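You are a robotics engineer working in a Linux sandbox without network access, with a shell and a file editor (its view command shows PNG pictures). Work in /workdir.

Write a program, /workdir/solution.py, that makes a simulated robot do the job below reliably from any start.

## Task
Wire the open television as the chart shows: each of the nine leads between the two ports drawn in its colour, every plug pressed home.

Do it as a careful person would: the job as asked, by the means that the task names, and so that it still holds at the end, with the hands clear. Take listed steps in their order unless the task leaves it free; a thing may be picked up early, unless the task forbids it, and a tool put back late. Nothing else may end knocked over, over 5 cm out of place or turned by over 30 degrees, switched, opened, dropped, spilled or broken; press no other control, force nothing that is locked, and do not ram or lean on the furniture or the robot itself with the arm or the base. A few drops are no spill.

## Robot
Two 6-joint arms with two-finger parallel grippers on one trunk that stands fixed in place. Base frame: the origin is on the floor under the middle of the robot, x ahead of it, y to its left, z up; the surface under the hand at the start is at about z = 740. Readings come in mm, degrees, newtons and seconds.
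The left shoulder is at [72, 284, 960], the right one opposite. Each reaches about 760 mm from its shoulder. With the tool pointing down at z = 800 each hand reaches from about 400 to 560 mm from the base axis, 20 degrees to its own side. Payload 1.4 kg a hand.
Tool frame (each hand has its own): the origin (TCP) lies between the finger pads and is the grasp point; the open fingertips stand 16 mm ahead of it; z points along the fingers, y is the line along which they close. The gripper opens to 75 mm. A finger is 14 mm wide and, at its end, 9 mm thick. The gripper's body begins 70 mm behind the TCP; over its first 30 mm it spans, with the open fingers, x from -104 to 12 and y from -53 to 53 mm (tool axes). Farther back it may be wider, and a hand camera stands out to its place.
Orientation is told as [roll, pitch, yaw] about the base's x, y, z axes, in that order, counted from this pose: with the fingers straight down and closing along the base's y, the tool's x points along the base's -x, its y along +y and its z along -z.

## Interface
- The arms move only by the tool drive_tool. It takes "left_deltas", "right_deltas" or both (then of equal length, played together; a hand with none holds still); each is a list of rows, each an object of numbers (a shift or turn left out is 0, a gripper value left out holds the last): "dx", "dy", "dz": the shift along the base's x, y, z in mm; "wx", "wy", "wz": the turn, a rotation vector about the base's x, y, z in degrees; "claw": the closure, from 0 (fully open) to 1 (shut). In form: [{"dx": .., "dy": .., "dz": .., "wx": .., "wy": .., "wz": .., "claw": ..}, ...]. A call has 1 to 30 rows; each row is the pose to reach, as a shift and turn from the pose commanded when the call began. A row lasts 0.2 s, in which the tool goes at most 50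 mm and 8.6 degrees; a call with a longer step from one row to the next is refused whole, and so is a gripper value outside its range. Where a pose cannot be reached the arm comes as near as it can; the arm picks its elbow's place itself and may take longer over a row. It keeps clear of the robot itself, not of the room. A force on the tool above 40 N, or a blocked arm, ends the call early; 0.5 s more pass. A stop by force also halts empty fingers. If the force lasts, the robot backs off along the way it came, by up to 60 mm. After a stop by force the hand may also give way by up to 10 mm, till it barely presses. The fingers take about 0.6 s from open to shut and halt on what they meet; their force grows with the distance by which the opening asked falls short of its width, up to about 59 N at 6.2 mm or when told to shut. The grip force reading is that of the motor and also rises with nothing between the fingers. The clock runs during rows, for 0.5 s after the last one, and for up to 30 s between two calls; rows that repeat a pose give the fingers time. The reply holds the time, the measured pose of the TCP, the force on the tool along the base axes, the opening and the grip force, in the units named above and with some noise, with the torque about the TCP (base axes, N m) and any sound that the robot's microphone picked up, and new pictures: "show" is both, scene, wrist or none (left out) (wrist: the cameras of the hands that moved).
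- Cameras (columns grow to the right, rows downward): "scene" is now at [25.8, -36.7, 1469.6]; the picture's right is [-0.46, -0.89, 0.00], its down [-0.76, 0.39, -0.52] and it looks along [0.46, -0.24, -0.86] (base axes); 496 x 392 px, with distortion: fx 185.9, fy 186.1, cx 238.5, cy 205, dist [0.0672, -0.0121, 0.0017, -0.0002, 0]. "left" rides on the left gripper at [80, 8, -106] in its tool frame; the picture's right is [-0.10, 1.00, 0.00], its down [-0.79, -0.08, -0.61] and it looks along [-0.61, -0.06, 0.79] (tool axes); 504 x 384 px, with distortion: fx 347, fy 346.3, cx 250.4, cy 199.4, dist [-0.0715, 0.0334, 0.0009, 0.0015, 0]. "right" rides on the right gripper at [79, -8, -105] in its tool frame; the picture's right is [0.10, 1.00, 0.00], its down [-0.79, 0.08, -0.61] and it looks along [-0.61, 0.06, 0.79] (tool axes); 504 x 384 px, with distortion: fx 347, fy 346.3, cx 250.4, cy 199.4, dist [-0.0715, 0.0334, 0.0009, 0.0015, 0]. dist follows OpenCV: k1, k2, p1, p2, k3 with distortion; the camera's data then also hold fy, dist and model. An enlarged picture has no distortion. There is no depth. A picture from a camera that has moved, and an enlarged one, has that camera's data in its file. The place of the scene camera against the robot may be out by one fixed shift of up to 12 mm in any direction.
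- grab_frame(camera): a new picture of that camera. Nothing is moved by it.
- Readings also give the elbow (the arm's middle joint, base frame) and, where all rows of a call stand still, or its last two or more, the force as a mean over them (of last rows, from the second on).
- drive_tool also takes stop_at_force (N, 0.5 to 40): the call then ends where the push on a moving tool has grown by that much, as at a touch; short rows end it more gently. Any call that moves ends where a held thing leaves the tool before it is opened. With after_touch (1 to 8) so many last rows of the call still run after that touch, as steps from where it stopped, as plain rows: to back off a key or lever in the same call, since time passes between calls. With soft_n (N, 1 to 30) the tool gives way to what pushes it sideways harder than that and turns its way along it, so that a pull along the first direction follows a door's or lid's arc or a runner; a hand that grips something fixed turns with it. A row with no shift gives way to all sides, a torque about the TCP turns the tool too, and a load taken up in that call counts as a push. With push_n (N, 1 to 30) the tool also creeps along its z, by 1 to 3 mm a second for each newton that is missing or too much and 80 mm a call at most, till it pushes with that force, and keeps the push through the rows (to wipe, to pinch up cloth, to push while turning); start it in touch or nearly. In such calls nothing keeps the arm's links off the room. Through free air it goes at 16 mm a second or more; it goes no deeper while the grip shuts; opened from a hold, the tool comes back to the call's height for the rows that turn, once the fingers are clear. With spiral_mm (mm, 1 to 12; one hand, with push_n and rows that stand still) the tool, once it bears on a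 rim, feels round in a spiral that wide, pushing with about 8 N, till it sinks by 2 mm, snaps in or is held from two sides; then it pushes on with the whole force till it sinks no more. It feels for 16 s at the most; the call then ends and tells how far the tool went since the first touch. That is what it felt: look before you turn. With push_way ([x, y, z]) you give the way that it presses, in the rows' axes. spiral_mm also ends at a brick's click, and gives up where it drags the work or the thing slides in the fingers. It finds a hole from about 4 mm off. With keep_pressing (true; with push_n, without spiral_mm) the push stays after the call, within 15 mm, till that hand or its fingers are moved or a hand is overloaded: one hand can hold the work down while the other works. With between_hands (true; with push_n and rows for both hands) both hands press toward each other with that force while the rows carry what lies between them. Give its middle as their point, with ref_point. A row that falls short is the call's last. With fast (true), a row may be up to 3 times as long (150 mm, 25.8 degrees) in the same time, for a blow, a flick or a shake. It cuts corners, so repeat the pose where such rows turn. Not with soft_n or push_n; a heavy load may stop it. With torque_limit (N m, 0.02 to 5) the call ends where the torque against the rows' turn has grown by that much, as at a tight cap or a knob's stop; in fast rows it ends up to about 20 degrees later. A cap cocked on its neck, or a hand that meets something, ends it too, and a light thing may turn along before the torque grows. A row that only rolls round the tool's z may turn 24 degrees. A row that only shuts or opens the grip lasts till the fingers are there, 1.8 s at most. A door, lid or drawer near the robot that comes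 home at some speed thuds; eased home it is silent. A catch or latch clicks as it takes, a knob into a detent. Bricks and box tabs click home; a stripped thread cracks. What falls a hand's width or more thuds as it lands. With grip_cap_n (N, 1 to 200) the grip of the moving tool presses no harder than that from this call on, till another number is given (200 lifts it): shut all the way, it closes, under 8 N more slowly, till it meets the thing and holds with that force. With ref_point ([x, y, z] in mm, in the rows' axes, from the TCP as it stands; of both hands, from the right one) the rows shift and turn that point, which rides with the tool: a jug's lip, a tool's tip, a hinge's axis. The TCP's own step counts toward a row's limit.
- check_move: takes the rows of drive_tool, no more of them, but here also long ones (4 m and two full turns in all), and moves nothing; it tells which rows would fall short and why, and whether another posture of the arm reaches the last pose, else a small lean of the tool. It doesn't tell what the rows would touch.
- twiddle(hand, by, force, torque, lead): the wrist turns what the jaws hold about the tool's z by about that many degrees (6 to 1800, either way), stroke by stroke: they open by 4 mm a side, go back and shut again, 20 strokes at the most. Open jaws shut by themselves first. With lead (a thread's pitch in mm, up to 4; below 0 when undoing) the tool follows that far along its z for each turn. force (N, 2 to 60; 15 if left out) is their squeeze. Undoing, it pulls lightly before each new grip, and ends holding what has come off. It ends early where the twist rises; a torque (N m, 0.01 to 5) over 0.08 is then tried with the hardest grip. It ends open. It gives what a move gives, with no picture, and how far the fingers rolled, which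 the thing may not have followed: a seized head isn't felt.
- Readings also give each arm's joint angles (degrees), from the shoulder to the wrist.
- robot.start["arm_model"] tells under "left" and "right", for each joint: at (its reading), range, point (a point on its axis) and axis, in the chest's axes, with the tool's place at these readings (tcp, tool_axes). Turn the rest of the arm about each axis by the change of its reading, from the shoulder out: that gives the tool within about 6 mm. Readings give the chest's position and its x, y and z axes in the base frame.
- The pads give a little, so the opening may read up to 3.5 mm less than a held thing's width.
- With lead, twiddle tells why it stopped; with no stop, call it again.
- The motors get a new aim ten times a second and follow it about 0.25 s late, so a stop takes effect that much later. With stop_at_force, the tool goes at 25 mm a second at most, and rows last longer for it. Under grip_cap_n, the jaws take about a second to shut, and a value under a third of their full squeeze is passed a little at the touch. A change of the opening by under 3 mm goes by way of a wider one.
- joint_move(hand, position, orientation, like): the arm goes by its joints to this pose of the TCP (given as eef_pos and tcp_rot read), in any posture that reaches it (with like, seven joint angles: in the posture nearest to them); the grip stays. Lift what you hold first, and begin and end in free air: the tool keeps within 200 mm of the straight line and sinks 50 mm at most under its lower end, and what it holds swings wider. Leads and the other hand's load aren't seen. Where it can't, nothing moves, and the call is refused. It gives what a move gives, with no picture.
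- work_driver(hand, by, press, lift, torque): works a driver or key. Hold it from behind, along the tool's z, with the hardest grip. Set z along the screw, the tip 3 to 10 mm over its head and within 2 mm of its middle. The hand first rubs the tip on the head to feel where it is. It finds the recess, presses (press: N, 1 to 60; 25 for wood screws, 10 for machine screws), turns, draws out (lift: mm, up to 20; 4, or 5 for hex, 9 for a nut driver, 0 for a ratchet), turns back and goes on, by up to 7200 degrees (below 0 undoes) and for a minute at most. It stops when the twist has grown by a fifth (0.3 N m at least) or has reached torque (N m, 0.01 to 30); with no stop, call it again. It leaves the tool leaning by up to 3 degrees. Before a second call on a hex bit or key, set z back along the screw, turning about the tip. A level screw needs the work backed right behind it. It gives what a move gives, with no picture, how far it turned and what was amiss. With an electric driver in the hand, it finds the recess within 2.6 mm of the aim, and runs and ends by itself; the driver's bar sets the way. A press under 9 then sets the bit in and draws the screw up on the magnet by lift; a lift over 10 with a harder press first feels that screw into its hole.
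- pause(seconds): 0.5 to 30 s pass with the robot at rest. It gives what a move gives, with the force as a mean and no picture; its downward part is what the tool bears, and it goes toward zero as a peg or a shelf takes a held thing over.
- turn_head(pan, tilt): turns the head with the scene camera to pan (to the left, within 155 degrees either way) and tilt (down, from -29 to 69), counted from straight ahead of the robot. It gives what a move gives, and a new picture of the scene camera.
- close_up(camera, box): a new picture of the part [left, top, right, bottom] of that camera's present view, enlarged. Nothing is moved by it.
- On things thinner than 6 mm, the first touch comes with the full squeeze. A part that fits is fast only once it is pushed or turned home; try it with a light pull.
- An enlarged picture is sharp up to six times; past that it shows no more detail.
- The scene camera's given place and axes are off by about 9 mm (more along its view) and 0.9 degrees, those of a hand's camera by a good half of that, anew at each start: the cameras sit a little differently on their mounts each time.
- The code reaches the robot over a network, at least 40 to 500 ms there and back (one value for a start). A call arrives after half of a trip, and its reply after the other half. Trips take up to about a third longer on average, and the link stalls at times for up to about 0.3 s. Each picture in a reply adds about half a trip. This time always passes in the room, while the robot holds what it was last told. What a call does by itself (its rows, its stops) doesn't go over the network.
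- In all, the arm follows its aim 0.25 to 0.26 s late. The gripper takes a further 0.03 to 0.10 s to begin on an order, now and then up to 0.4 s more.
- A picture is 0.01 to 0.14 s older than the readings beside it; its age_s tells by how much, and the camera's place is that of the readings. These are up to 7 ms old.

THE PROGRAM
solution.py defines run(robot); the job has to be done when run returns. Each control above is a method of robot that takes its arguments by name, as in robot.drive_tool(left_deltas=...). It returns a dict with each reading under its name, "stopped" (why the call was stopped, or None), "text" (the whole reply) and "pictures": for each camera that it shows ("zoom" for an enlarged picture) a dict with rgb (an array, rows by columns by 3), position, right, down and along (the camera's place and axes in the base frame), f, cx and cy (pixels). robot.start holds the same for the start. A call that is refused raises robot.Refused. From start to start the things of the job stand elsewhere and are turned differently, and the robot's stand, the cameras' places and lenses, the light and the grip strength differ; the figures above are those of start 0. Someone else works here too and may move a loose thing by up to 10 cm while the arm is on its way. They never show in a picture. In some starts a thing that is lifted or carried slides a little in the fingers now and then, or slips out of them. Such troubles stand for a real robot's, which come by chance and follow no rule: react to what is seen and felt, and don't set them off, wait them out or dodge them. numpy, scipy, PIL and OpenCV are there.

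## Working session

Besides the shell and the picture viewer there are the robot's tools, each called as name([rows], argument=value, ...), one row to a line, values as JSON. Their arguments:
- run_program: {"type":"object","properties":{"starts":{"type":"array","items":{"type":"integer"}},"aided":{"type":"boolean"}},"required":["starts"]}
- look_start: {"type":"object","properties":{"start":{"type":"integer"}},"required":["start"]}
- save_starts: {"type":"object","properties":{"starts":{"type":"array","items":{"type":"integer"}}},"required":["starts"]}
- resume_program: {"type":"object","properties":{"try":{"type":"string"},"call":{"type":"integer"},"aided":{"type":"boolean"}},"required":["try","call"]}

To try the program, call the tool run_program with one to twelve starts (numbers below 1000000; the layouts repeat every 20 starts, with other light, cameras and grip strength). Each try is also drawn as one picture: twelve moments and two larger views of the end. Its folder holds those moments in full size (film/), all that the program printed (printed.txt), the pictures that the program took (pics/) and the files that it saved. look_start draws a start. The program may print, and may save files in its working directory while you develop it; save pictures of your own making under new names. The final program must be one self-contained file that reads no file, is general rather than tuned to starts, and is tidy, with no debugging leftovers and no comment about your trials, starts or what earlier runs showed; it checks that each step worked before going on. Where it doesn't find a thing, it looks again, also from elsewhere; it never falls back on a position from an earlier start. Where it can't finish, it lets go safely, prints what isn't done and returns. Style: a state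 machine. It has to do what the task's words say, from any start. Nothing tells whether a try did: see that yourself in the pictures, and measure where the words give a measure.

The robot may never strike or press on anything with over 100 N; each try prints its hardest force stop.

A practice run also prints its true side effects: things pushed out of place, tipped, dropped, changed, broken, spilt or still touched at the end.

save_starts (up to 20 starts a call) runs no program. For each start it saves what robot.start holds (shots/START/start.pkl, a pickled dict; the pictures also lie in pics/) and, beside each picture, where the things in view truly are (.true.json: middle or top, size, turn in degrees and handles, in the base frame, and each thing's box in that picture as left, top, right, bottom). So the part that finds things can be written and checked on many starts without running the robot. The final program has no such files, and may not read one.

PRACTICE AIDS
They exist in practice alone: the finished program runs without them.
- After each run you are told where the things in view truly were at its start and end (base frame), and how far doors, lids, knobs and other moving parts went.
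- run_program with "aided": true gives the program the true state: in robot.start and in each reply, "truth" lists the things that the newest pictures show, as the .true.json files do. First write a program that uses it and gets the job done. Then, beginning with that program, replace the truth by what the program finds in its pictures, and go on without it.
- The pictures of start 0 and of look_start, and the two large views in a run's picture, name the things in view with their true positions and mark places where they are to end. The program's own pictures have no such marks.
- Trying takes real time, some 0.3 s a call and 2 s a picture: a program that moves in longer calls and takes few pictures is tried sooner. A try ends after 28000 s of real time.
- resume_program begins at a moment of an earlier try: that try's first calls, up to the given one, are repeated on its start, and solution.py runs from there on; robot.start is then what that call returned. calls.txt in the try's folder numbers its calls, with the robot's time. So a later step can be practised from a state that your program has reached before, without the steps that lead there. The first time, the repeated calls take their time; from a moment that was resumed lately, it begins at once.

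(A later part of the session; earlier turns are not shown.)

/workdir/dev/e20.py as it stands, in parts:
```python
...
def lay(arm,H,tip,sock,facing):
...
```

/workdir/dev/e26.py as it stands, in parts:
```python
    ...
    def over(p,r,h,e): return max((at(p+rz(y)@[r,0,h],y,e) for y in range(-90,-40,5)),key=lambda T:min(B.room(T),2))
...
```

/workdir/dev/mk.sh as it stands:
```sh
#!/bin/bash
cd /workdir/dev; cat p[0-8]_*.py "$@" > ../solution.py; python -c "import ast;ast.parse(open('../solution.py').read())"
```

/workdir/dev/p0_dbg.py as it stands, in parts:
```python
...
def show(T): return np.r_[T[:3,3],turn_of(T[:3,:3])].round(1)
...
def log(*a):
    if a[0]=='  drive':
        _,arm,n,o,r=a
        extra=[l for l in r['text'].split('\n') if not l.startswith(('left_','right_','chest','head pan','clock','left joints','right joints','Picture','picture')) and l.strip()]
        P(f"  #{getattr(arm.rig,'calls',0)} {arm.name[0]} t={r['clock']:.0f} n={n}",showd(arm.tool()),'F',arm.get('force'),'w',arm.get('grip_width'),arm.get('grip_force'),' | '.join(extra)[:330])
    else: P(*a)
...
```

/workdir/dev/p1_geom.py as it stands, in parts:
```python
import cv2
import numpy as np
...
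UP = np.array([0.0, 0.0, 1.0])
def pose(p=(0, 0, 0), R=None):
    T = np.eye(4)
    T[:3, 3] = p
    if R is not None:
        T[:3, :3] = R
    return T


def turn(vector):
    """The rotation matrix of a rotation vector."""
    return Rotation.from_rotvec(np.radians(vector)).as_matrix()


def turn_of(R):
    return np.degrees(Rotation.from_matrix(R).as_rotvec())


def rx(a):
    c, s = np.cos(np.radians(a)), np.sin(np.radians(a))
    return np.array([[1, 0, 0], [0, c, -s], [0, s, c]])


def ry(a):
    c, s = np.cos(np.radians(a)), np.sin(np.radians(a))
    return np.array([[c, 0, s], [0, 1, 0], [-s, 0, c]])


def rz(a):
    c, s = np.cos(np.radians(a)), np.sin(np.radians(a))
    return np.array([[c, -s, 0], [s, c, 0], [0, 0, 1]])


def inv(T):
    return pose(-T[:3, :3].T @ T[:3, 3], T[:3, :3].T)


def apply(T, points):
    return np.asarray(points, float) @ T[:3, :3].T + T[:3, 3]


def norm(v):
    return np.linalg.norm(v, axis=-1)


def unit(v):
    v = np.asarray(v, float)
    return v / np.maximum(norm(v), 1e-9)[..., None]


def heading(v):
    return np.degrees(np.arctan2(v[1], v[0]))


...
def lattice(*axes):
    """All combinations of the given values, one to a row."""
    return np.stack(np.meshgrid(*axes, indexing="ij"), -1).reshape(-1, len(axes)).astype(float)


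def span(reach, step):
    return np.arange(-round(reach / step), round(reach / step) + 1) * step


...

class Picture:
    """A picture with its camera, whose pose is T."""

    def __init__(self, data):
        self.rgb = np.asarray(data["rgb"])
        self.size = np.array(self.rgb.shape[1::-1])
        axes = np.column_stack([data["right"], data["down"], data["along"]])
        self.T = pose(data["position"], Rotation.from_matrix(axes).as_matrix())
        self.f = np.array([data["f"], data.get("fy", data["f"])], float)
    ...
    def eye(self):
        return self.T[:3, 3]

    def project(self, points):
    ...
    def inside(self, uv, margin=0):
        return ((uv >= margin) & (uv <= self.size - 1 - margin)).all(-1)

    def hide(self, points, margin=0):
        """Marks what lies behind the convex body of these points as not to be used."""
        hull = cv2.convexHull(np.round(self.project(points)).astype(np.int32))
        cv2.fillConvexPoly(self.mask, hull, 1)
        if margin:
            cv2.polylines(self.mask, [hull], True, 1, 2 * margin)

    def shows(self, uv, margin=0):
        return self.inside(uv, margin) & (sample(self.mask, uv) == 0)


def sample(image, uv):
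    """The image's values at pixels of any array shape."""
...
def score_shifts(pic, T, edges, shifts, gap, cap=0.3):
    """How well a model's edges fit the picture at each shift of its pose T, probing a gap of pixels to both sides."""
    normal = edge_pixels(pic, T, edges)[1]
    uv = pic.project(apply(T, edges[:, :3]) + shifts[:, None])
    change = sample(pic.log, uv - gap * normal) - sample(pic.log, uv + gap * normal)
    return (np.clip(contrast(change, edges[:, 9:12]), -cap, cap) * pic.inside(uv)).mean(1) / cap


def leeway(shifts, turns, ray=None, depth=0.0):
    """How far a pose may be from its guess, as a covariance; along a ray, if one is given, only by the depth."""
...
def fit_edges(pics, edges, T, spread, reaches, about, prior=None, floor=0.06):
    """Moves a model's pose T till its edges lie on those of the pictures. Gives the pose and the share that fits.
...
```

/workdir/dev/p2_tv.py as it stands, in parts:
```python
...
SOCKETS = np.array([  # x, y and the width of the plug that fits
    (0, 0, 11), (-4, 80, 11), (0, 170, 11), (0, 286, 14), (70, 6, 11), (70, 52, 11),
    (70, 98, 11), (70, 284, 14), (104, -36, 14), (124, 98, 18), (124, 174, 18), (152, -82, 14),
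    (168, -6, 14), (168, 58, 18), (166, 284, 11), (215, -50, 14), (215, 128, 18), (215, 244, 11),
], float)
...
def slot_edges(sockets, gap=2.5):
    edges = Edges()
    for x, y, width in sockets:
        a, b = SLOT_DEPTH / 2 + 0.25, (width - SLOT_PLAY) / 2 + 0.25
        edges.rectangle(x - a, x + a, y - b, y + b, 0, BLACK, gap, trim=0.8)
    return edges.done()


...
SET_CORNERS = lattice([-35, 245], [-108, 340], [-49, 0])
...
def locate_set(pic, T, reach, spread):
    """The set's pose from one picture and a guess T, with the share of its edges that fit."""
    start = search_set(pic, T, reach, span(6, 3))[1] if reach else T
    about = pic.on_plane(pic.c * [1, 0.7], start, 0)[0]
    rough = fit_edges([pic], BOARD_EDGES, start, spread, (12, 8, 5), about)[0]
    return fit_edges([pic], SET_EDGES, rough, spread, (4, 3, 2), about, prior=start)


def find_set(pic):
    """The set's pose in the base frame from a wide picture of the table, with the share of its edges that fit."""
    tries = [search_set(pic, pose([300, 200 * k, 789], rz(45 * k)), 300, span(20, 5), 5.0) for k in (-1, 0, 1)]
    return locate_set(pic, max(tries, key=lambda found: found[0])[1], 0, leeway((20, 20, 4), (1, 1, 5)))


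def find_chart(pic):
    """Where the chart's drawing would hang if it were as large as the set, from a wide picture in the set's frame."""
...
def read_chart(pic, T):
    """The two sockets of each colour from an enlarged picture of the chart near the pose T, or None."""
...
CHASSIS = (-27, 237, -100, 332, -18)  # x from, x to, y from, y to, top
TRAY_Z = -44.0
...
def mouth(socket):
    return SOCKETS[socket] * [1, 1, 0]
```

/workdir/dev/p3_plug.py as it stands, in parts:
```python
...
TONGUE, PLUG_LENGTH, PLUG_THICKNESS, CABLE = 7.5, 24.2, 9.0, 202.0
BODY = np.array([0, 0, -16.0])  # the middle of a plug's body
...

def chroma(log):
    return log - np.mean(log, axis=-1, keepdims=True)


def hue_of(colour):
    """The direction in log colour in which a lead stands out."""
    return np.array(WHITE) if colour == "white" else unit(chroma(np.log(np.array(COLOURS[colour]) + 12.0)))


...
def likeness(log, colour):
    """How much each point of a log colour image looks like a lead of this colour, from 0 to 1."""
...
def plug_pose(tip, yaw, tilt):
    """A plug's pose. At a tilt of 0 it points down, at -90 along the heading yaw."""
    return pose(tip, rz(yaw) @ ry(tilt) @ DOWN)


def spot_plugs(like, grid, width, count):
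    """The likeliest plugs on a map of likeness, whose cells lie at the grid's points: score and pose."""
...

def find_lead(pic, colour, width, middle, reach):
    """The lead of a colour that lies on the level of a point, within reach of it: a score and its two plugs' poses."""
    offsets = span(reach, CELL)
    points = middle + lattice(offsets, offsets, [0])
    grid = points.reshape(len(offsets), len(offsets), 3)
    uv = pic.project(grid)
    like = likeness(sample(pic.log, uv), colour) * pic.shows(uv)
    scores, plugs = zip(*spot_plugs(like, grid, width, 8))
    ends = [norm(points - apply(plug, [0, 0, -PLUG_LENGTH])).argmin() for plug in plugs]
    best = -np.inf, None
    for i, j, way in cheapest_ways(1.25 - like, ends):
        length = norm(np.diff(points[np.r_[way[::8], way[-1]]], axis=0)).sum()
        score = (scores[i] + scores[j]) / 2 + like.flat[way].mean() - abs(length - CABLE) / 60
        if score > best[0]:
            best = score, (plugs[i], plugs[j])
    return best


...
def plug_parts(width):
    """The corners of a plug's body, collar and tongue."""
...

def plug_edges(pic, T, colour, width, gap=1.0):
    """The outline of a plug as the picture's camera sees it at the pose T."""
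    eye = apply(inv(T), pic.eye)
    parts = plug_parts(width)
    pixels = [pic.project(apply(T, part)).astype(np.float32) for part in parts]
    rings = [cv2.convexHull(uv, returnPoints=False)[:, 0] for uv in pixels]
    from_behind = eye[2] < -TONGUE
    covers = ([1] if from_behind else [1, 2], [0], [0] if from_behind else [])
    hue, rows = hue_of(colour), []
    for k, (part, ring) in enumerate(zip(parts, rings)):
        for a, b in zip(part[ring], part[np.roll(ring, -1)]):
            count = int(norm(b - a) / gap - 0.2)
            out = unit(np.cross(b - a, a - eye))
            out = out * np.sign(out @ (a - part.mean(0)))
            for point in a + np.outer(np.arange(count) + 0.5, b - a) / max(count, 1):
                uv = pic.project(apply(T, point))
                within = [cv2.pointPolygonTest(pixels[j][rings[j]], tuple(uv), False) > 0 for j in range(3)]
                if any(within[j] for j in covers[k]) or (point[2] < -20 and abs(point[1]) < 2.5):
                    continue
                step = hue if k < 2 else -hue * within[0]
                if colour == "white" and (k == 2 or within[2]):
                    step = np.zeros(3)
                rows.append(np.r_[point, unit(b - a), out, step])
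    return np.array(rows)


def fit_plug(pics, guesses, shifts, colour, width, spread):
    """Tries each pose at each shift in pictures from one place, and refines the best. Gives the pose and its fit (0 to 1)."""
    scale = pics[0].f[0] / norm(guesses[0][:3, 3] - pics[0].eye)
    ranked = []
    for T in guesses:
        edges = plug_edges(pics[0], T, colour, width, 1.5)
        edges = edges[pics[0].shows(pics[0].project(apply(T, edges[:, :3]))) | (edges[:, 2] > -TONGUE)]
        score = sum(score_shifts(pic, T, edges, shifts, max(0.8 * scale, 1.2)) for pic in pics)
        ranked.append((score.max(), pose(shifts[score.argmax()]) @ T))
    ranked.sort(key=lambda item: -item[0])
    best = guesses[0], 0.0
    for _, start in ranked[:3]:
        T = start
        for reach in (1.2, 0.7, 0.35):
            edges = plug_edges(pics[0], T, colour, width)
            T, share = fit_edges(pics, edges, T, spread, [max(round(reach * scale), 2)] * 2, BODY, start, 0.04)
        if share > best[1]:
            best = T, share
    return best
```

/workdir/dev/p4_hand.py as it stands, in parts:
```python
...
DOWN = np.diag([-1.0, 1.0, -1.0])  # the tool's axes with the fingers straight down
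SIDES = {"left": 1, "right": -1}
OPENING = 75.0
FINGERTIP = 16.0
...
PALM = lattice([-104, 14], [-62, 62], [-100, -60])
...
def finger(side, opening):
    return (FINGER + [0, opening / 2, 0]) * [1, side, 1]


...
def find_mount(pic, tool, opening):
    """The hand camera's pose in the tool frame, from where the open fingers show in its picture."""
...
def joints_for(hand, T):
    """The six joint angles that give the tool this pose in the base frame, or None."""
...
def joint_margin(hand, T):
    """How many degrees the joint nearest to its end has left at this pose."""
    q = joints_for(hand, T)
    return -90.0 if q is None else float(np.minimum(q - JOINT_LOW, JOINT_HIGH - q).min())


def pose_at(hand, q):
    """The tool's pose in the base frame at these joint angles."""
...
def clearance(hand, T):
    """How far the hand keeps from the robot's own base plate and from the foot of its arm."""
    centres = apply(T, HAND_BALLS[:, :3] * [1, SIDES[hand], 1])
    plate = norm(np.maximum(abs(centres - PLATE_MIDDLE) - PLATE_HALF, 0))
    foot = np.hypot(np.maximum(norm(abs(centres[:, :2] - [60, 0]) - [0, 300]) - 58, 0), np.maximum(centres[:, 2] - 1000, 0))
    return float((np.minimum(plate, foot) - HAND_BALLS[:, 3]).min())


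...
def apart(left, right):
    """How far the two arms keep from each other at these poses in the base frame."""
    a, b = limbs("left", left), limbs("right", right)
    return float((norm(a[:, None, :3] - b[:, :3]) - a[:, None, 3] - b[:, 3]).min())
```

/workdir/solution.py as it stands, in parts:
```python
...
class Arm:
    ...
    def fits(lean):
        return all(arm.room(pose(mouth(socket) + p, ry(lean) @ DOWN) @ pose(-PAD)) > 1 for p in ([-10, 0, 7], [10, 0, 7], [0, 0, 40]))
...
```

```bash
cd /workdir/dev; python - <<'E'
s=open('p3_plug.py').read()
s=s.replace("""        score = (scores[i] + scores[j]) / 2 + like.flat[way].mean() - abs(length - CABLE) / 60
""","""        slack = length - norm(points[way[0]] - points[way[-1]])
        score = (scores[i] + scores[j]) / 2 + like.flat[way].mean() - abs(length - CABLE) / 60 - min(slack / 100, 0.5)
""")
open('p3_plug.py','w').write(s)
E
cat > p5_arm.py <<'E'


# ---------------------------------------------------------------- moving and looking

DEAD_BAND = np.array([0.25, -0.45, 0.45, -0.35, 0.32, 0.32])  # how far friction holds each joint off its aim
STIFFNESS = np.array([1.4, 1.4, 1.4, 0.175, 0.175, 0.175])  # of the joints, in N m a degree
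SHAKE = np.array([2.6, -2.3, 2.0, -1.7, 1.4, -1.1, 0.8, -0.5, 0.2, 0])


class Setback(Exception):
    """A step that didn't work."""


def box_round(pic, points, most=6.0):
    """The part of a picture, in its proportions, that holds these points."""
    uv = pic.project(points)
    low, high = uv.min(0), uv.max(0)
    half = pic.size / 2 * np.clip(((high - low) / pic.size).max(), 1 / most, 1)
    centre = np.clip((low + high) / 2, half, pic.size - half)
    return np.r_[centre - half, centre + half]


class Rig:
    """The robot, its latest readings, and the pose of its base in the set's frame."""

    def __init__(self, robot):
        self.robot, self.reply, self.base = robot, robot.start, np.eye(4)
        self.camera = Picture(self.reply["pictures"]["scene"])
        self.left, self.right = Arm(self, "left"), Arm(self, "right")
        self.pops = 0

    def call(self, control, **arguments):
        reply = getattr(self.robot, control)(**arguments)
        if "clock" in reply:
            self.reply = reply
        self.pops += heard(reply["text"], "pop")
        return reply

    def picture(self, camera, box=None):
        """A new picture, enlarged if a box is given, with its camera as the robot reads it."""
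        if box is None:
            return Picture(self.call("grab_frame", camera=camera)["pictures"][camera])
        return Picture(self.call("close_up", camera=camera, box=[int(round(v)) for v in box])["pictures"]["zoom"])

    def turn_head(self, pan, tilt):
        self.call("turn_head", pan=pan, tilt=tilt)
        self.camera = self.picture("scene")

    def look(self, points=None):
        """A picture of the head's camera in the set's frame, enlarged round the points if any are given."""
        pic = self.picture("scene", None if points is None else box_round(self.camera, apply(inv(self.base), points)))
        pic.T = self.base @ pic.T
        return pic

    def tracks(self, goals, pace):
        """For each arm the rows that lead through its poses, in step with the other's and so many mm long at most."""
        ways = {arm: [arm.aim, *map(arm.as_read, poses)] for arm, poses in goals.items()}
        tracks = {arm: [] for arm in goals}
        for legs in zip(*([arm.between(a, b) for a, b in zip(way, way[1:])] for arm, way in ways.items())):
            steps = [inv(leg(k)) @ leg(k + 0.1) for leg in legs for k in np.arange(10) / 10]
            count = int(10 * max(max(norm(T[:3, 3]) / pace, norm(turn_of(T[:3, :3])) / 7.5) for T in steps)) + 1
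            for arm, leg in zip(goals, legs):
                tracks[arm] += [leg(k / count) for k in range(1, count + 1)]
        return tracks

    def follow(self, tracks, opening=None, **options):
        """Commands one row for each pose, given as the arm reads it. Gives the text of the replies."""
        text = ""
        for first in range(0, max(map(len, tracks.values())), 30):
            deltas = {}
            for arm, track in tracks.items():
                batch = track[first:first + 30]
                steps = [np.r_[T[:3, 3] - arm.aim[:3, 3], turn_of(T[:3, :3] @ arm.aim[:3, :3].T)] for T in batch]
                rows = [dict(zip(("dx", "dy", "dz", "wx", "wy", "wz"), map(float, step))) for step in steps]
                if opening is not None:
                    rows[0]["claw"] = 1 - float(opening) / OPENING
                deltas[f"{arm.name}_deltas"] = rows
            reply = self.call("drive_tool", **deltas, **options)
            text += reply["text"]
            for arm, track in tracks.items():
                arm.aim = arm.read() if reply["stopped"] else track[:first + 30][-1]
                log("  drive", arm, len(rows), options, reply)
            if reply["stopped"]:
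                raise Setback(f"the move was stopped ({reply['stopped']})")
        return text

    def move(self, goals, pace=40.0):
        return self.follow(self.tracks(goals, pace))


def heard(text, sound):
    return any(sound in line for line in text.split("\n") if "heard" in line)


class Arm:
    """One arm. Its poses are in the set's frame: the readings, corrected by what its camera saw last."""

    def __init__(self, rig, name):
        self.rig, self.name = rig, name
        self.shift, self.tilt = np.zeros(3), np.eye(3)
        self.aim = self.read()
        self.held = None  # the pose of the plug between the fingers, in the tool frame
        self.camera = Picture(rig.reply["pictures"][name])
        self.told_mount = inv(self.read()) @ self.camera.T
        self.mount, self.mount_share = find_mount(self.camera, self.read(), self.get("grip_width"))

    def get(self, reading):
        return np.array(self.rig.reply[f"{self.name}_{reading}"], float)

    def read(self):
        return pose(self.get("eef_pos"), Rotation.from_euler("xyz", self.get("tcp_rot"), degrees=True).as_matrix() @ DOWN)

    def corrected(self, read):
        return self.rig.base @ pose(read[:3, 3] + self.shift, self.tilt @ read[:3, :3])

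    def as_read(self, T):
        T = inv(self.rig.base) @ T
        return pose(T[:3, 3] - self.shift, self.tilt.T @ T[:3, :3])

    def tool(self):
        return self.corrected(self.read())

    def plug(self):
        return self.tool() @ self.held

    def look(self, points=None):
        """A picture of the hand's camera, enlarged round the points if any are given, with the hand masked."""
        self.camera.T = self.tool() @ self.mount
        pic = self.rig.picture(self.name, None if points is None else box_round(self.camera, points))
        tool = self.corrected(pic.T @ inv(self.told_mount))
        pic.T = tool @ self.mount
        for side in (-1, 1):
            pic.hide(apply(tool, finger(side, self.get("grip_width"))), int(pic.f[0] / 170))
        pic.hide(apply(tool, PALM))
        return pic

    def correct(self, motion):
        """Takes it that the tool's true pose is this motion of the one believed so far."""
        true, read = inv(self.rig.base) @ motion @ self.tool(), self.read()
        self.shift, self.tilt = true[:3, 3] - read[:3, 3], true[:3, :3] @ read[:3, :3].T

    def sight_set(self, near=False):
        """Corrects the readings by a picture of the set; `near` if they were so corrected close by. Tells whether it fitted."""
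        pic = self.look()
        if self.held is not None:
            pic.hide(apply(self.plug(), plug_parts(18)[0]), 2)
        for reach in (0, 20, 70, 130) if near else (20, 70, 130):
            T, share = locate_set(pic, np.eye(4), reach, leeway((20, 20, 15), (4, 4, 5)))
            log("sight", self.name, reach, show(inv(self.tool()) @ inv(T) @ self.tool()), round(share, 2))
            if share > 0.55:
                self.correct(inv(T))
                return True
        return False

    def room(self, T):
        """How well the arm reaches a pose: below zero it is too near a joint's end or the robot's own body."""
        T = self.as_read(T)
        return min(joint_margin(self.name, T) - 4, (clearance(self.name, T) - 10) / 2)

    def eased(self, T):
        """The pose, leant away from the arm's foot or toward it as little as it takes to be within reach."""
        out = unit((T[:3, 3] - apply(self.rig.base, [60, 300 * SIDES[self.name], 0])) * [1, 1, 0])
        leant = [pose(T[:3, 3], turn(a * np.cross(out, UP)) @ T[:3, :3]) for a in sorted(range(-30, 61, 5), key=abs)]
        return max(leant, key=lambda T: min(self.room(T), 3))

    def pressing(self, T, point, force):
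        """The aim with which a point of the tool, resting at the pose T, presses straight down with a force."""
        q = joints_for(self.name, self.as_read(T))
        if q is None:
            return lifted(T, -2 * force)
        drops = [apply(self.corrected(pose_at(self.name, q + d)), point)[2] - apply(T, point)[2] for d in 0.01 * np.eye(6)]
        return self.corrected(pose_at(self.name, q - np.degrees(drops) * force / 10 / STIFFNESS))

    def follow(self, track, opening=None, **options):
        return self.rig.follow({self: track}, opening, **options)

    def between(self, start, goal):
        """The way from one pose as read to another with all joints turning evenly, as a function of 0 to 1."""
        a, b = joints_for(self.name, start), joints_for(self.name, goal)
        if a is None or b is None:
            return lambda k: blend(start, goal, k)
        return lambda k: pose_at(self.name, (1 - k) * a + k * b)

    def track(self, goals, pace):
        return self.rig.tracks({self: goals}, pace)[self]

    def move(self, *goals, pace=40.0, **options):
        return self.follow(self.track(goals, pace), **options)

    def shaken(self, read, strength):
        q = joints_for(self.name, read)
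        return read if q is None else pose_at(self.name, q + strength * DEAD_BAND)

    def shake_to(self, goal, pace=20.0, **options):
        """Goes to a pose and works the joints' friction off by a dying shake."""
        track = self.track([goal], pace)
        return self.follow(track + [self.shaken(track[-1], s) for s in SHAKE], **options)

    def settle(self, goal, tolerance=1.0, tries=3, pace=20.0, **options):
        """Goes to a pose in free air, and learns by how much the arm hangs off its aim there."""
        for _ in range(tries):
            self.shake_to(goal, pace, **options)
            miss = self.read()[:3, 3] - self.aim[:3, 3]
            self.aim = pose(miss * (1 if norm(miss) > 2.5 else 0.5)) @ self.aim
            spin = turn_of(self.read()[:3, :3] @ self.aim[:3, :3].T)
            self.aim[:3, :3] = turn(spin * (1 if norm(spin) > 1 else 0.5)) @ self.aim[:3, :3]
            if norm(miss) < tolerance:
                break

    def wiggle(self, poses):
        """Goes slowly through the poses, shaking the joints so that their friction doesn't lead the tool astray."""
        track = [self.as_read(T) for T in poses]
        return self.follow([self.shaken(T, (-1) ** k) for k, T in enumerate(track)] + track[-1:])

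    def grip(self, opening):
        self.follow([self.aim], opening)
        return float(self.get("grip_width"))
E
python - <<'E'
s=open('/workdir/dev/p1_geom.py').read()
s=s.replace('''class Picture:''','''def lifted(T, height):
    return pose(height * UP) @ T


def backed(T, distance):
    return T @ pose(-distance * UP)


def blend(a, b, k):
    """The pose that lies the share k of the way from a to b."""
    return pose((1 - k) * a[:3, 3] + k * b[:3, 3], turn(k * turn_of(b[:3, :3] @ a[:3, :3].T)) @ a[:3, :3])


class Picture:''')
open('/workdir/dev/p1_geom.py','w').write(s)
E
grep -h -o "heard[^|]*" ../runs/03[0-9]_start*/log.txt | sed 's/[0-9.]\+/N/g' | sort | uniq -c | sort -rn | head; grep -h -o "[^|]*out of reach[^|]*" ../runs/0[23][0-9]_start*/log.txt | cut -c1-400 | sed 's/.*\] w//' | head -5;  grep -h -i -o "[^|]*stop[^|]*" ../runs/0[23][0-9]_start*/log.txt | sed 's/.*\] w//' | sed 's/[0-9.]\+/N/g' | sort | uniq -c | sort -rn | head -8 | cut -c1-300
```

```text
      3 heard: snap 
      2 heard: snap
      1 heard: thud 
      1 heard: thud
 17.3 7.9 right hand out of reach, approached as far as the arm can: row 11 (row 11: joint 4 at its end (1 is at the shoulder); short by 9.0 mm and 0.0 degrees)
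 17.3 8.6 right hand out of reach, approached as far as the arm can: row 1 (row 1: the arm can't take that pose from this posture; short by 10.0 mm and 1.0 degrees)
 17.7 7.9 right hand out of reach, approached as far as the arm can: row 2 (row 2: the arm can't take that pose from this posture; short by 6.0 mm and 1.0 degrees)
 10.6 3.5 right hand out of reach, approached as far as the arm can: row 3 (row 3: joint 4 at its end (1 is at the shoulder); short by 2.0 mm and 4.0 degrees)
 11.0 3.2 right hand out of reach, approached as far as the arm can: row 21 (row 21: joint 4 at its end (1 is at the shoulder); short by 21.0 mm and 0.0 degrees)
    796  N N stops so far: N, the hardest at N N
      8  N N stops so far: N, the hardest at N N 
      6  stopped in row N (right hand): the force on the tool passed its limit at N N (the readings are from after the stop); the commanded pose is now the measured one
      3  stopped in row N (right hand): it sank and bears again, or is held from two sides; the commanded pose is now the measured one
      3  stopped in row N (left hand): it sank and bears again, or is held from two sides; the commanded pose is now the measured one
      2  stops so far: N, the hardest at N N
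      2  stopped in row N (left hand): the force on the tool passed its limit at N N (the readings are from after the stop); the commanded pose is now the measured one
      1  stops so far: N, the hardest at N N 
```

```bash
cd /workdir/dev; python - <<'E'
s=open('p1_geom.py').read()
s=s.replace("-cap, cap) * pic.inside(uv)).mean(1) / cap","-cap, cap) * pic.shows(uv)).mean(1) / cap")
open('p1_geom.py','w').write(s)
s=open('p3_plug.py').read()
s=s.replace("        edges = edges[pics[0].shows(pics[0].project(apply(T, edges[:, :3]))) | (edges[:, 2] > -TONGUE)]\n","")
s=s.replace("def fit_plug(pics, guesses, shifts, colour, width, spread):","def fit_plug(pics, lead, guesses, shifts, spread):")
s=s.replace("plug_edges(pics[0], T, colour, width","plug_edges(pics[0], T, lead")
s=s.replace("def plug_edges(pic, T, colour, width, gap=1.0):","def plug_edges(pic, T, lead, gap=1.0):")
s=s.replace("    parts = plug_parts(width)\n","    parts = plug_parts(lead.width)\n").replace("hue, rows = hue_of(colour), []","hue, rows = hue_of(lead.colour), []").replace('if colour == "white" and (k == 2','if lead.colour == "white" and (k == 2')
s=s.replace("def find_lead(pic, colour, width, middle, reach):","def find_lead(pic, lead, middle, reach):").replace("like = likeness(sample(pic.log, uv), colour) * pic.shows(uv)\n    scores, plugs = zip(*spot_plugs(like, grid, width, 8))","like = likeness(sample(pic.log, uv), lead.colour) * pic.shows(uv)\n    scores, plugs = zip(*spot_plugs(like, grid, lead.width, 8))")
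s=s.replace('"""The lead of a colour that lies on the level of a point, within reach of it: a score and its two plugs\' poses."""','"""Seeks a lead that lies on the level of a point, within reach of it. Gives a score and its two plugs\' poses."""')
s=s.replace('''def chroma(log):''','''class Lead:
    """A lead and its two sockets, the nearer one first."""

    def __init__(self, colour, sockets):
        self.colour, self.width = colour, SOCKETS[sockets[0], 2]
        self.sockets = sorted(sockets, key=lambda socket: SOCKETS[socket, :2] @ [1, -0.01])
        self.seated, self.setbacks = [], 0


def chroma(log):''')
open('p3_plug.py','w').write(s)
E
cat > p6_work.py <<'E'


# ---------------------------------------------------------------- handling plugs
# The right hand holds a plug by its tongue, across the fingers; the left holds it by its body, along them.

PAD = np.array([0.0, 0.0, 12.5])  # where between the fingers a plug is held
GRIP_POINT = np.array([0.0, 0.0, -18.0])  # where on a plug the left hand holds it
REAR = np.array([0.0, 0.0, -PLUG_LENGTH])
TIP_CORNERS = lattice([-7.3, 7.3], [0], [FINGERTIP])
SPOT = np.array([66.0, -70.0, CHASSIS[4]])  # a free place on the chassis, where a plug is stood on its tip
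PRESS = 14.0


def held_at(angle, grip=PAD):
    """A plug's pose in the left hand. At an angle of 0 it points along the fingers; above 0, toward the camera's side."""
    return pose(grip, ry(angle)) @ pose(-GRIP_POINT)


def angle_of(held):
    return np.degrees(np.arctan2(held[0, 2], held[2, 2]))


def upright(held, socket, height):
    """The tool's pose that holds the plug straight down with its tip so high over a socket."""
    return pose(mouth(socket) + height * UP, DOWN) @ inv(held)


def round_plug(plug, reach):
    return apply(plug, lattice([0], [-reach - 13, reach + 13], [-PLUG_LENGTH - reach, reach]))


def turned(plug, tilts, yaws):
    """The plug's pose, turned about its middle in each of these ways."""
    return [pose(apply(plug, BODY), rz(yaw) @ plug[:3, :3] @ ry(tilt)) @ pose(-BODY) for tilt, yaw in lattice(tilts, yaws)]


def ray_to(pic, plug):
    """The direction in which the picture's camera sees a plug, in the plug's axes."""
    return unit(BODY - apply(inv(plug), pic.eye))


def tongue_grasp(arm, plug):
    """The tool's pose for taking a lying plug by its tongue, with the fingertips on the floor."""
    def leant(lean):
        T = plug_pose(apply(plug, [0, 0, 0.3]), heading(plug[:3, 2]), lean) @ pose(-PAD)
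        return lifted(T, plug[2, 3] - PLUG_THICKNESS / 2 - apply(T, TIP_CORNERS)[:, 2].min())

    return max(map(leant, range(0, -30, -5)), key=lambda T: min(arm.room(T), arm.room(lifted(T, 50)), 2))


def pick_up(arm, lead, plug):
    """Takes a lying plug by its tongue. Gives the pose in which it lay."""
    grasp = tongue_grasp(arm, plug)
    arm.move(arm.eased(lifted(grasp, 120)), lifted(grasp, 50), opening=60)
    for reach, levels, height in ((30, (-8, 0, 8), 18), (6, (0,), 10), (3, (0,), None)):
        pic = arm.look(round_plug(plug, reach))
        shifts = lattice(span(reach, 1.5), span(reach, 1.5), levels)
        plug, share = fit_plug([pic], lead, turned(plug, [0], [-6, 0, 6]), shifts, leeway((10, 10, 10), (3, 3, 3)))
        dbg_keep(arm, pic, "lying", lead, plug, share)
        if share < 0.4:
            raise Setback("its plug isn't where it was seen")
        plug = plug_pose(plug[:3, 3], heading(plug[:3, 2]), -90)
        grasp = tongue_grasp(arm, plug)
        if height:
            arm.settle(lifted(grasp, height), 1.5, 2, opening=lead.width + 12)
    arm.wiggle([lifted(grasp, height) for height in (7, 4, 2, 0, -2, -4, -5, -5)])
    borne = arm.read()[2, 3] - arm.aim[2, 3]
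    arm.wiggle([lifted(grasp, max(borne - 1, 0) - 5)] * 4)
    if abs(arm.grip(0) - (lead.width - 4.2)) > 1.5:
        raise Setback("the fingers missed its tongue")
    held = inv(arm.tool()) @ plug
    arm.held = pose([held[0, 3], 0, 12.0], ry(angle_of(held)))
    return plug


def trailing(arm, other, yaw, distance, height, rise):
    """The tool's pose that holds its plug this far and high from a point, with the cable rising toward that point."""
    return plug_pose(other + rz(yaw) @ [distance, 0, height], yaw, rise - 90) @ pose(-REAR) @ inv(arm.held)


def lift_lead(arm, yaw, other):
    """Lifts a lead that lies along a heading without dragging it, till its other plug hangs free."""
    way = [trailing(arm, other, yaw, distance, height, 0) for distance, height in ((205, 60), (175, 120), (120, 185), (70, 235), (60, 275))]
    arm.move(*map(arm.eased, [lifted(arm.tool(), 20), *way]), pace=25)


def over_spot(arm, distance, height, rise):
    return max((trailing(arm, SPOT, yaw, distance, height, rise) for yaw in range(-90, -40, 5)), key=lambda T: min(arm.room(T), 2))


ARCH = [(53, 195, 15), (70, 180, 15), (110, 150, 15), (135, 110, 20), (155, 65, 30), (172, 35, 35)]


def stand_plug(arm):
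    """Lowers the hanging plug onto the spot and bends the cable aside in an arch, so that it stands on its tip."""
    arm.move(arm.eased(over_spot(arm, 53, 250, 15)), pace=25)
    arm.sight_set()
    arm.settle(over_spot(arm, 53, 220, 15), 2, 2)
    arm.move(*[over_spot(arm, *step) for step in ARCH], pace=10)


def close_in(arm, lead, plug, angle, steps):
    """Comes at a plug from behind, looking at it on the way, and takes it by its body."""
    for distance, reach, tilts in steps:
        arm.settle(backed(plug @ inv(held_at(angle)), distance), 1.5 if distance else 1.0, 2, 20 if distance else 5, opening=lead.width + 24)
        pic = arm.look(round_plug(plug, reach))
        shifts = lattice(span(reach, reach / 12), span(reach, reach / 12), [0]) @ pic.T[:3, :3].T
        spread = leeway((6, 6, 6), (4, 6, 4), ray_to(pic, plug), 1.0)
        found, share = fit_plug([pic], lead, turned(plug, tilts, [0]), shifts, spread)
        dbg_keep(arm, pic, "close", lead, found, share, plug)
        plug = found
    held = inv(arm.tool()) @ plug
    if abs(arm.grip(0) - (lead.width - 1.4)) > 1.2:
        raise Setback("the fingers missed its plug")
    arm.held = held_at(angle_of(held), apply(held, GRIP_POINT) * [1, 0, 1])


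def view_held(arm):
    """An enlarged picture of the held plug, in the tool frame."""
    pic = arm.look(round_plug(arm.tool() @ held_at(35), 5))
    pic.T = arm.mount
    return pic


def measure_held(arm, lead, pics, slide, angles, depth):
    """Fits the held plug to pictures in the tool frame; it may have slid and turned by so much. Gives how well it fits."""
    ray = ray_to(pics[0], arm.held)
    across = arm.held[:3, :3] @ unit(np.cross(ray, [0, 1, 0]))
    shifts = np.array([a * across + [0, b, 0] for a in span(slide, 0.25) for b in span(1.5, 0.5)])
    spread = leeway((2, 1, 2), (0.7, 3, 0.7), ray, depth)
    held, share = fit_plug(pics, lead, turned(arm.held, angles, [0]), shifts, spread)
    dbg_keep(arm, pics[-1], "held", lead, held, share, arm.held)
    if share > 0.35:
        arm.held = held
    return share


def sight_mouth(arm, lead, socket):
    """Corrects the readings and the held plug's pose by an enlarged picture of the plug over its slot."""
    pic = arm.look(np.vstack([mouth(socket) + lattice([-7, 7], [-13, 13], [0]), round_plug(arm.plug(), 3)]))
    in_hand = copy.deepcopy(pic)
    in_hand.T = arm.mount
    measure_held(arm, lead, [in_hand], 2.5, [0], 0.0)
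    for part in plug_parts(lead.width):
        pic.hide(apply(arm.plug(), part), 5)
    edges, ray = slot_edges(SOCKETS[[socket]], 0.5), unit(mouth(socket) - pic.eye)
    shifts = lattice(span(5, 0.25), span(5, 0.25), [0]) @ pic.T[:3, :3].T
    shifts -= np.outer(shifts @ ray, ray)
    start = pose(shifts[score_shifts(pic, np.eye(4), edges, shifts, 6, 1.0).argmax()])
    T, share = fit_edges([pic], edges, start, leeway((3, 3, 3), (0, 0, 0), ray), (8, 5, 4), mouth(socket), floor=0.1)
    dbg_keep(arm, pic, "slot", lead, T, share, arm.plug(), socket)
    if share > 0.5:
        arm.correct(inv(T))
    return share > 0.5


def room_at(arm, held, socket):
    """How well an arm that holds a plug like this can work at a socket."""
    seated = upright(held, socket, -TONGUE)
    return min(map(arm.room, [upright(held, socket, 18), seated, arm.pressing(seated, held[:3, 3], PRESS)]))


def best_angle(arm, socket, liked):
    """The angle to hold a plug at for a socket, with some play to both sides."""
    def worth(angle):
        return min(3, *(room_at(arm, held_at(angle + play), socket) for play in (-5, 5))) - abs(angle - liked) / 15

    return max(range(0, 46, 3), key=worth)


def land(arm, socket, depth):
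    """Lowers the held plug's tip into the slot's mouth, anew if the joints' friction has led it beside it."""
    for again in (True, True, False):
        arm.shake_to(upright(arm.held, socket, -depth), 4)
        miss = arm.plug()[:3, 3] - mouth(socket)
        log("   land", miss)
        if not again or (abs(miss[:2]) < [0.9, 0.6]).all():
            return
        arm.aim = pose(0.4 * (miss * [1, 1, 0]) @ arm.rig.base[:3, :3]) @ arm.aim
        arm.move(upright(arm.held, socket, 3))


def press(arm, forces, resting):
    """Presses the held plug straight down from the pose in which it rests. Tells whether it snapped in."""
    poses = [arm.pressing(lifted(resting, -min(force / 2, TONGUE)), arm.held[:3, 3], force) for force in forces]
    text = arm.move(*poses)
    log("   press", forces[-1], arm.plug()[2, 3], heard(text, "snap"))
    return heard(text, "snap")


def plug_in(arm, lead, socket):
    """Brings the held plug from over a socket home into it."""
    depth = 1.0
    for _ in range(7):
        arm.settle(upright(arm.held, socket, 4), 0.8, 2)
        if not sight_mouth(arm, lead, socket):
            arm.settle(upright(arm.held, socket, 10), 2, 1)
            arm.sight_set(near=True)
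            continue
        land(arm, socket, depth)
        resting = arm.corrected(arm.aim)
        press(arm, [1, 2, 3, 3], resting)
        touched = arm.plug()[2, 3]
        if press(arm, [5, 7, 9, 11, PRESS, PRESS, PRESS], resting):
            return
        if arm.plug()[2, 3] < touched - 2 and press(arm, [17, 20, 22, 22, 22], resting):
            return
        press(arm, [8, 3, 2], resting)
        ray = unit(arm.plug()[:3, 3] - (arm.tool() @ arm.mount)[:3, 3])
        arm.held = inv(arm.tool()) @ pose(np.clip(-touched / ray[2], -5, 5) * ray) @ arm.plug()
        log("   MISS touched", touched, "now", arm.plug()[:3, 3] - mouth(socket))
        dbg_look(arm, "miss", lead, socket)
        arm.move(upright(arm.held, socket, 5), pace=10)
        depth = 0.6
    raise Setback("its plug didn't go in")


def let_go(arm, lead):
    """Takes the load off a seated plug, opens the fingers and draws them back."""
    arm.wiggle([blend(arm.corrected(arm.aim), lifted(arm.tool(), -1), k) for k in (0.4, 0.7, 1, 1, 1)])
    arm.grip(lead.width + 16)
    arm.held, clear = None, backed(arm.tool(), 25)
    arm.move(clear, arm.eased(lifted(clear, 60)), pace=20)


def meeting(left, right, lead):
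    """The pose of the lead's second plug at which the right hand waits with it and hands it over."""
    first, taken = upright(left.held, lead.sockets[0], 0), held_at(best_angle(left, lead.sockets[1], 25))

    def plug_at(yaw, tilt, roll):
        return pose(mouth(lead.sockets[0]) + rz(yaw) @ [100, 0, 80], rz(yaw) @ rx(roll) @ ry(tilt) @ DOWN)

    def worth(choice):
        giving, taking = plug_at(*choice) @ inv(right.held), plug_at(*choice) @ inv(taken)
        gap = apart(left.as_read(first), right.as_read(giving)) / 3
        room = min(left.room(taking), left.room(backed(taking, 45)), right.room(giving), gap, 6)
        return room - abs(choice - [-60, -25, 0]) @ [0.025, 0.05, 0.1]

    choice = max(lattice([-90, -75, -60, -45, -30], [-15, -25, -35, -45, -55], [-45, -30, -15, 0, 15]), key=worth)
    log("meeting", choice, worth(choice), angle_of(taken))
    return plug_at(*choice)
E
cat > p7_job.py <<'E'


# ---------------------------------------------------------------- the job

PARKED = {"left": pose([100, 580, 1000], DOWN), "right": pose([100, -600, 1000], DOWN)}
TRAY_MIDDLE, TRAY_REACH = np.array([110, -330, TRAY_Z + 5]), 290


class Job:
    """The state machine. Each state is a method that gives the next one."""

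    def __init__(self, robot):
        self.rig = Rig(robot)
        self.left, self.right = self.rig.left, self.rig.right
        self.leads, self.lead, self.plugs, self.meeting = [], None, None, None

    def run(self):
        state = self.survey
        while state is not None:
            log("STATE", state.__name__, self.lead and self.lead.colour, self.rig.reply["clock"])
            try:
                state = state()
            except Setback as setback:
                log("SETBACK", state.__name__, setback)
                dbg_over(self.rig)
                state = self.recover

    def park(self, arm):
        arm.move(arm.corrected(PARKED[arm.name]))

    def stand_by(self):
        self.left.move(self.left.eased(pose([40, 150, 180], DOWN)))

    def survey(self):
        rig = self.rig
        self.left.move(pose([300, 250, 1000], DOWN))
        rig.move({arm: [PARKED[arm.name]] for arm in (self.left, self.right)})
        rig.turn_head(0, 60)
        rig.base = inv(find_set(rig.camera)[0])
        chart = find_chart(rig.look())
        pairs = read_chart(rig.look(apply(chart, SET_CORNERS * 1.2)), chart)
        self.leads = [Lead(colour, sockets) for colour, sockets in pairs.items()]
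        self.leads.sort(key=lambda lead: -mouth(lead.sockets[0]) @ [0.7, 1, 0])
        dbg_choose(self)
        self.stand_by()
        return self.choose

    def choose(self):
        waiting = [lead for lead in self.leads if len(lead.seated) < 2 and lead.setbacks < 1]
        self.lead = waiting[0] if waiting else None
        return self.find if waiting else self.finish

    def find(self):
        self.park(self.right)
        pic = self.rig.look(TRAY_MIDDLE + lattice([-200, 220], [-230, 230], [0]))
        pic.hide(SET_CORNERS)
        score, plugs = find_lead(pic, self.lead, TRAY_MIDDLE, TRAY_REACH)
        log("found", round(score, 2), [plug[:3, 3] for plug in plugs])
        if score < 1.0:
            raise Setback("it isn't to be seen")
        self.plugs = sorted(plugs, key=lambda plug: -plug[0, 3])
        return self.pick

    def pick(self):
        arm, (far, near) = self.right, self.plugs
        arm.move(arm.eased(pose([100, -150, 180], DOWN)), arm.eased(pose([80, -70, 140], DOWN)), opening=70)
        arm.sight_set()
        length = far[:3, 3] - near[:3, 3]
        plug = pick_up(arm, self.lead, plug_pose(far[:3, 3], heading(length), -90))
        lift_lead(arm, heading(length), plug[:3, 3] - length)
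        return self.stand

    def stand(self):
        stand_plug(self.right)
        dbg_truth(self.rig, self.lead, "standing")
        return self.take

    def take(self):
        arm, lead = self.left, self.lead
        plug, angle = plug_pose(SPOT, -90, 5), best_angle(arm, lead.sockets[0], 15)
        log("angle", angle)
        arm.move(arm.eased(plug_pose(SPOT + [-10, 40, 130], -90, -10)), backed(plug @ inv(held_at(angle)), 50), opening=50)
        arm.sight_set()
        close_in(arm, lead, plug, angle, [(50, 22, span(20, 10)), (20, 5, span(8, 8)), (8, 3, [0]), (0, 3, [0])])
        return self.carry

    def carry(self):
        left, right, lead = self.left, self.right, self.lead
        views = [view_held(left)]
        self.rig.move({arm: [lifted(arm.tool(), 30)] for arm in (left, right)}, 15)
        views.append(view_held(left))
        measure_held(left, lead, views, 7, span(24, 4), 1.0)
        if room_at(left, left.held, lead.sockets[0]) < -2:
            raise Setback("its plug sits badly in the hand")
        self.meeting = meeting(left, right, lead)
        starts = {arm: lifted(arm.tool(), 45) for arm in (left, right)}
        ends = {left: upright(left.held, lead.sockets[0], 25), right: self.meeting @ inv(right.held)}
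        highs = {left: lifted(ends[left], 30), right: lifted(ends[right], 15)}
        self.rig.move({arm: [*(arm.eased(blend(starts[arm], highs[arm], k)) for k in (0, 0.5, 1)), ends[arm]] for arm in ends}, 20)
        return self.insert

    def insert(self):
        arm, lead = self.left, self.lead
        socket = lead.sockets[len(lead.seated)]
        views = [view_held(arm)]
        for height in (17, 10):
            arm.settle(upright(arm.held, socket, height), 2, 1)
            arm.sight_set(near=height < 15)
        views.append(view_held(arm))
        measure_held(arm, lead, views, 5, span(8, 4), 0.5)
        plug_in(arm, lead, socket)
        lead.seated.append(socket)
        log("SEATED", lead.colour, socket)
        let_go(arm, lead)
        if len(lead.seated) == 1:
            return self.hand_over
        self.stand_by()
        dbg_over(self.rig)
        return self.choose

    def hand_over(self):
        left, right, lead = self.left, self.right, self.lead
        angle = best_angle(left, lead.sockets[1], 25)
        left.move(left.eased(backed(self.meeting @ inv(held_at(angle)), 90)), opening=60)
        left.sight_set()
        right.sight_set()
        close_in(left, lead, right.plug(), angle, [(45, 15, span(8, 8)), (20, 5, [0]), (8, 3, [0]), (0, 3, [0])])
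        measure_held(left, lead, [view_held(left)], 3, span(4, 4), 0.5)
        right.grip(40)
        right.held = None
        right.move(backed(right.tool(), 30), right.eased(backed(right.tool(), 90)), pace=15)
        right.move(right.eased(pose([100, -220, 180], DOWN)))
        end = upright(left.held, lead.sockets[1], 25)
        left.move(*[left.eased(blend(left.tool(), lifted(end, 45), k)) for k in (0.5, 1)], end, pace=20)
        return self.insert

    def recover(self):
        self.lead.setbacks += 1
        for arm in (self.left, self.right):
            arm.grip(self.lead.width + 16)
            arm.held = None
            arm.move(arm.eased(lifted(backed(arm.tool(), 25), 100)), pace=20)
        self.stand_by()
        return self.choose

    def finish(self):
        self.park(self.right)
        self.park(self.left)
        dbg_over(self.rig)
        print([(lead.colour, len(lead.seated)) for lead in self.leads])


def run(robot):
    Job(robot).run()
E
sed -i 's/^import cv2$/import copy\n\nimport cv2/' p1_geom.py
cat > p0_dbg.py <<'E'
import numpy as np,pickle
np.set_printoptions(precision=1,suppress=True,linewidth=200)
def show(T): return np.r_[T[:3,3],turn_of(T[:3,:3])].round(1)
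def showd(T): return np.r_[T[:3,3],turn_of(T[:3,:3]@DOWN)].round(1)
_LOG=None;_N=[0];_TRUTH=[[]]
def P(*a):
    global _LOG
    if _LOG is None: _LOG=open('log.txt','w')
    print(*[round(float(v),2) if isinstance(v,(float,np.floating)) else v for v in a],file=_LOG,flush=True)
def log(*a):
    if a[0]=='  drive':
        _,arm,n,o,r=a
        extra=[l for l in r['text'].split('\n') if not l.startswith(('left_','right_','chest','head pan','clock','left joints','right joints','Picture','picture','force stops so far')) and l.strip()]
        P(f"  #{_N[0]} {arm.name[0]} t={r['clock']:.0f} n={n}",showd(arm.tool()),'F',arm.get('force'),'w',arm.get('grip_width'),' | '.join(extra)[:330])
    else: P(*a)
def trs(col): return [(np.round(t['centre'],1).tolist(),t['yaw'],t.get('tilt')) for t in _TRUTH[0] if t['name']==col+' plug']
def near_truth(arm,col):
    ts=trs(col);p=arm.read()[:3,3]
    return min(ts,key=lambda t:norm(t[0]-p)) if ts else None
def dbg_truth(rig,lead,tag): P('  truth',tag,trs(lead.colour))
def dbg_keep(arm,pic,tag,lead,T,share,guess=None,socket=None):
    t=near_truth(arm,lead.colour);tool=arm.tool()
    import cv2
    pickle.dump(dict(n=_N[0],tag=tag,col=lead.colour,w=lead.width,P=T,share=share,guess=guess,socket=socket,T=pic.T,tool=tool,mount=arm.mount,held=arm.held,base=arm.rig.base,truth=t,opening=float(arm.get('grip_width')),f=pic.f,c=pic.c,mask=cv2.imencode('.png',pic.mask)[1]),open(f'k{_N[0]:04d}{tag}.pkl','wb'))
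    if tag=='held': W=tool@T;P('  held',_N[0],'a',angle_of(T),'grip',apply(T,GRIP_POINT),'moved',show(inv(guess)@T)[:3],'sh',share,'tilt',np.degrees(np.arccos(-W[2,2])),'true',t and t[2])
    elif tag=='slot': P('  slot',_N[0],T[:3,3],'sh',share)
    else: P('  '+tag,_N[0],T[:3,3],'tilt',np.degrees(np.arccos(-T[2,2])),'hd',heading(T[:3,2]),'moved',None if guess is None else show(inv(guess)@T),'sh',share,'true',t and t[2])
def dbg_look(arm,tag,lead,socket):
    pic=arm.look(np.vstack([mouth(socket)+lattice([-9,9],[-13,13],[0]),round_plug(arm.plug(),3)]));dbg_keep(arm,pic,tag,lead,arm.plug(),0,None,socket)
def dbg_over(rig): rig.look(lattice([-40,250],[-250,340],[0]))
ONLY=None
def dbg_choose(job):
    global _SEED
    _SEED=int(job.rig.robot.start['pictures']['scene']['rgb'].astype(int).sum())
    if ONLY: keep=ONLY(_SEED);job.leads=[l for l in job.leads if l.colour in keep]
    P('base',show(inv(job.rig.base)),'mounts',job.left.mount_share,job.right.mount_share,[l.colour for l in job.leads])
E
cat > p8_dbg.py <<'E'
_call=Rig.call
def call(self,control,**k):
    _N[0]+=1;r=_call(self,control,**k)
    if 'truth' in r: _TRUTH[0]=r['truth']
    return r
Rig.call=call
E
cat > e30.py <<'E'
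def run(robot):
    job=Job(robot);job.survey();B=job.right;rig=job.rig
    cols=['yellow','blue','brown','green','white'];job.lead=[l for l in job.leads if l.colour==cols[_SEED%5]][0];P('lead',job.lead.colour)
    job.find();job.pick()
    B.move(B.eased(over_spot(B,53,250,15)),pace=25);B.sight_set();B.settle(over_spot(B,53,220,15),2,2)
    def note(st):
        rig.look(SPOT+lattice([-60,60],[-220,40],[0,100]));ts=sorted(trs(job.lead.colour),key=lambda t:-t[0][1])
        P('ARCH',st,'rear',apply(B.plug(),REAR)-SPOT,[(apply(rig.base,t[0]).round().tolist(),t[2]) for t in ts])
    note('dangle')
    for st in [(53,195,15),(70,180,15),(110,150,15),(135,110,20),(155,65,30),(165,45,35),(172,35,35),(180,35,35),(188,35,35),(188,50,20),(175,70,20),(165,80,20)]:
        B.move(over_spot(B,*st),pace=10);note(st)
    rig.call('pause',seconds=20);note('later')
    T=B.tool();B.follow([B.aim]+[pose([0,0,0],rx(0))@B.aim@pose([0,0,0],ry(-7*k)) for k in range(1,14)]);B.follow([B.aim]);B.follow([B.aim])
E
./mk.sh e30.py
```

```text
(no output)
```

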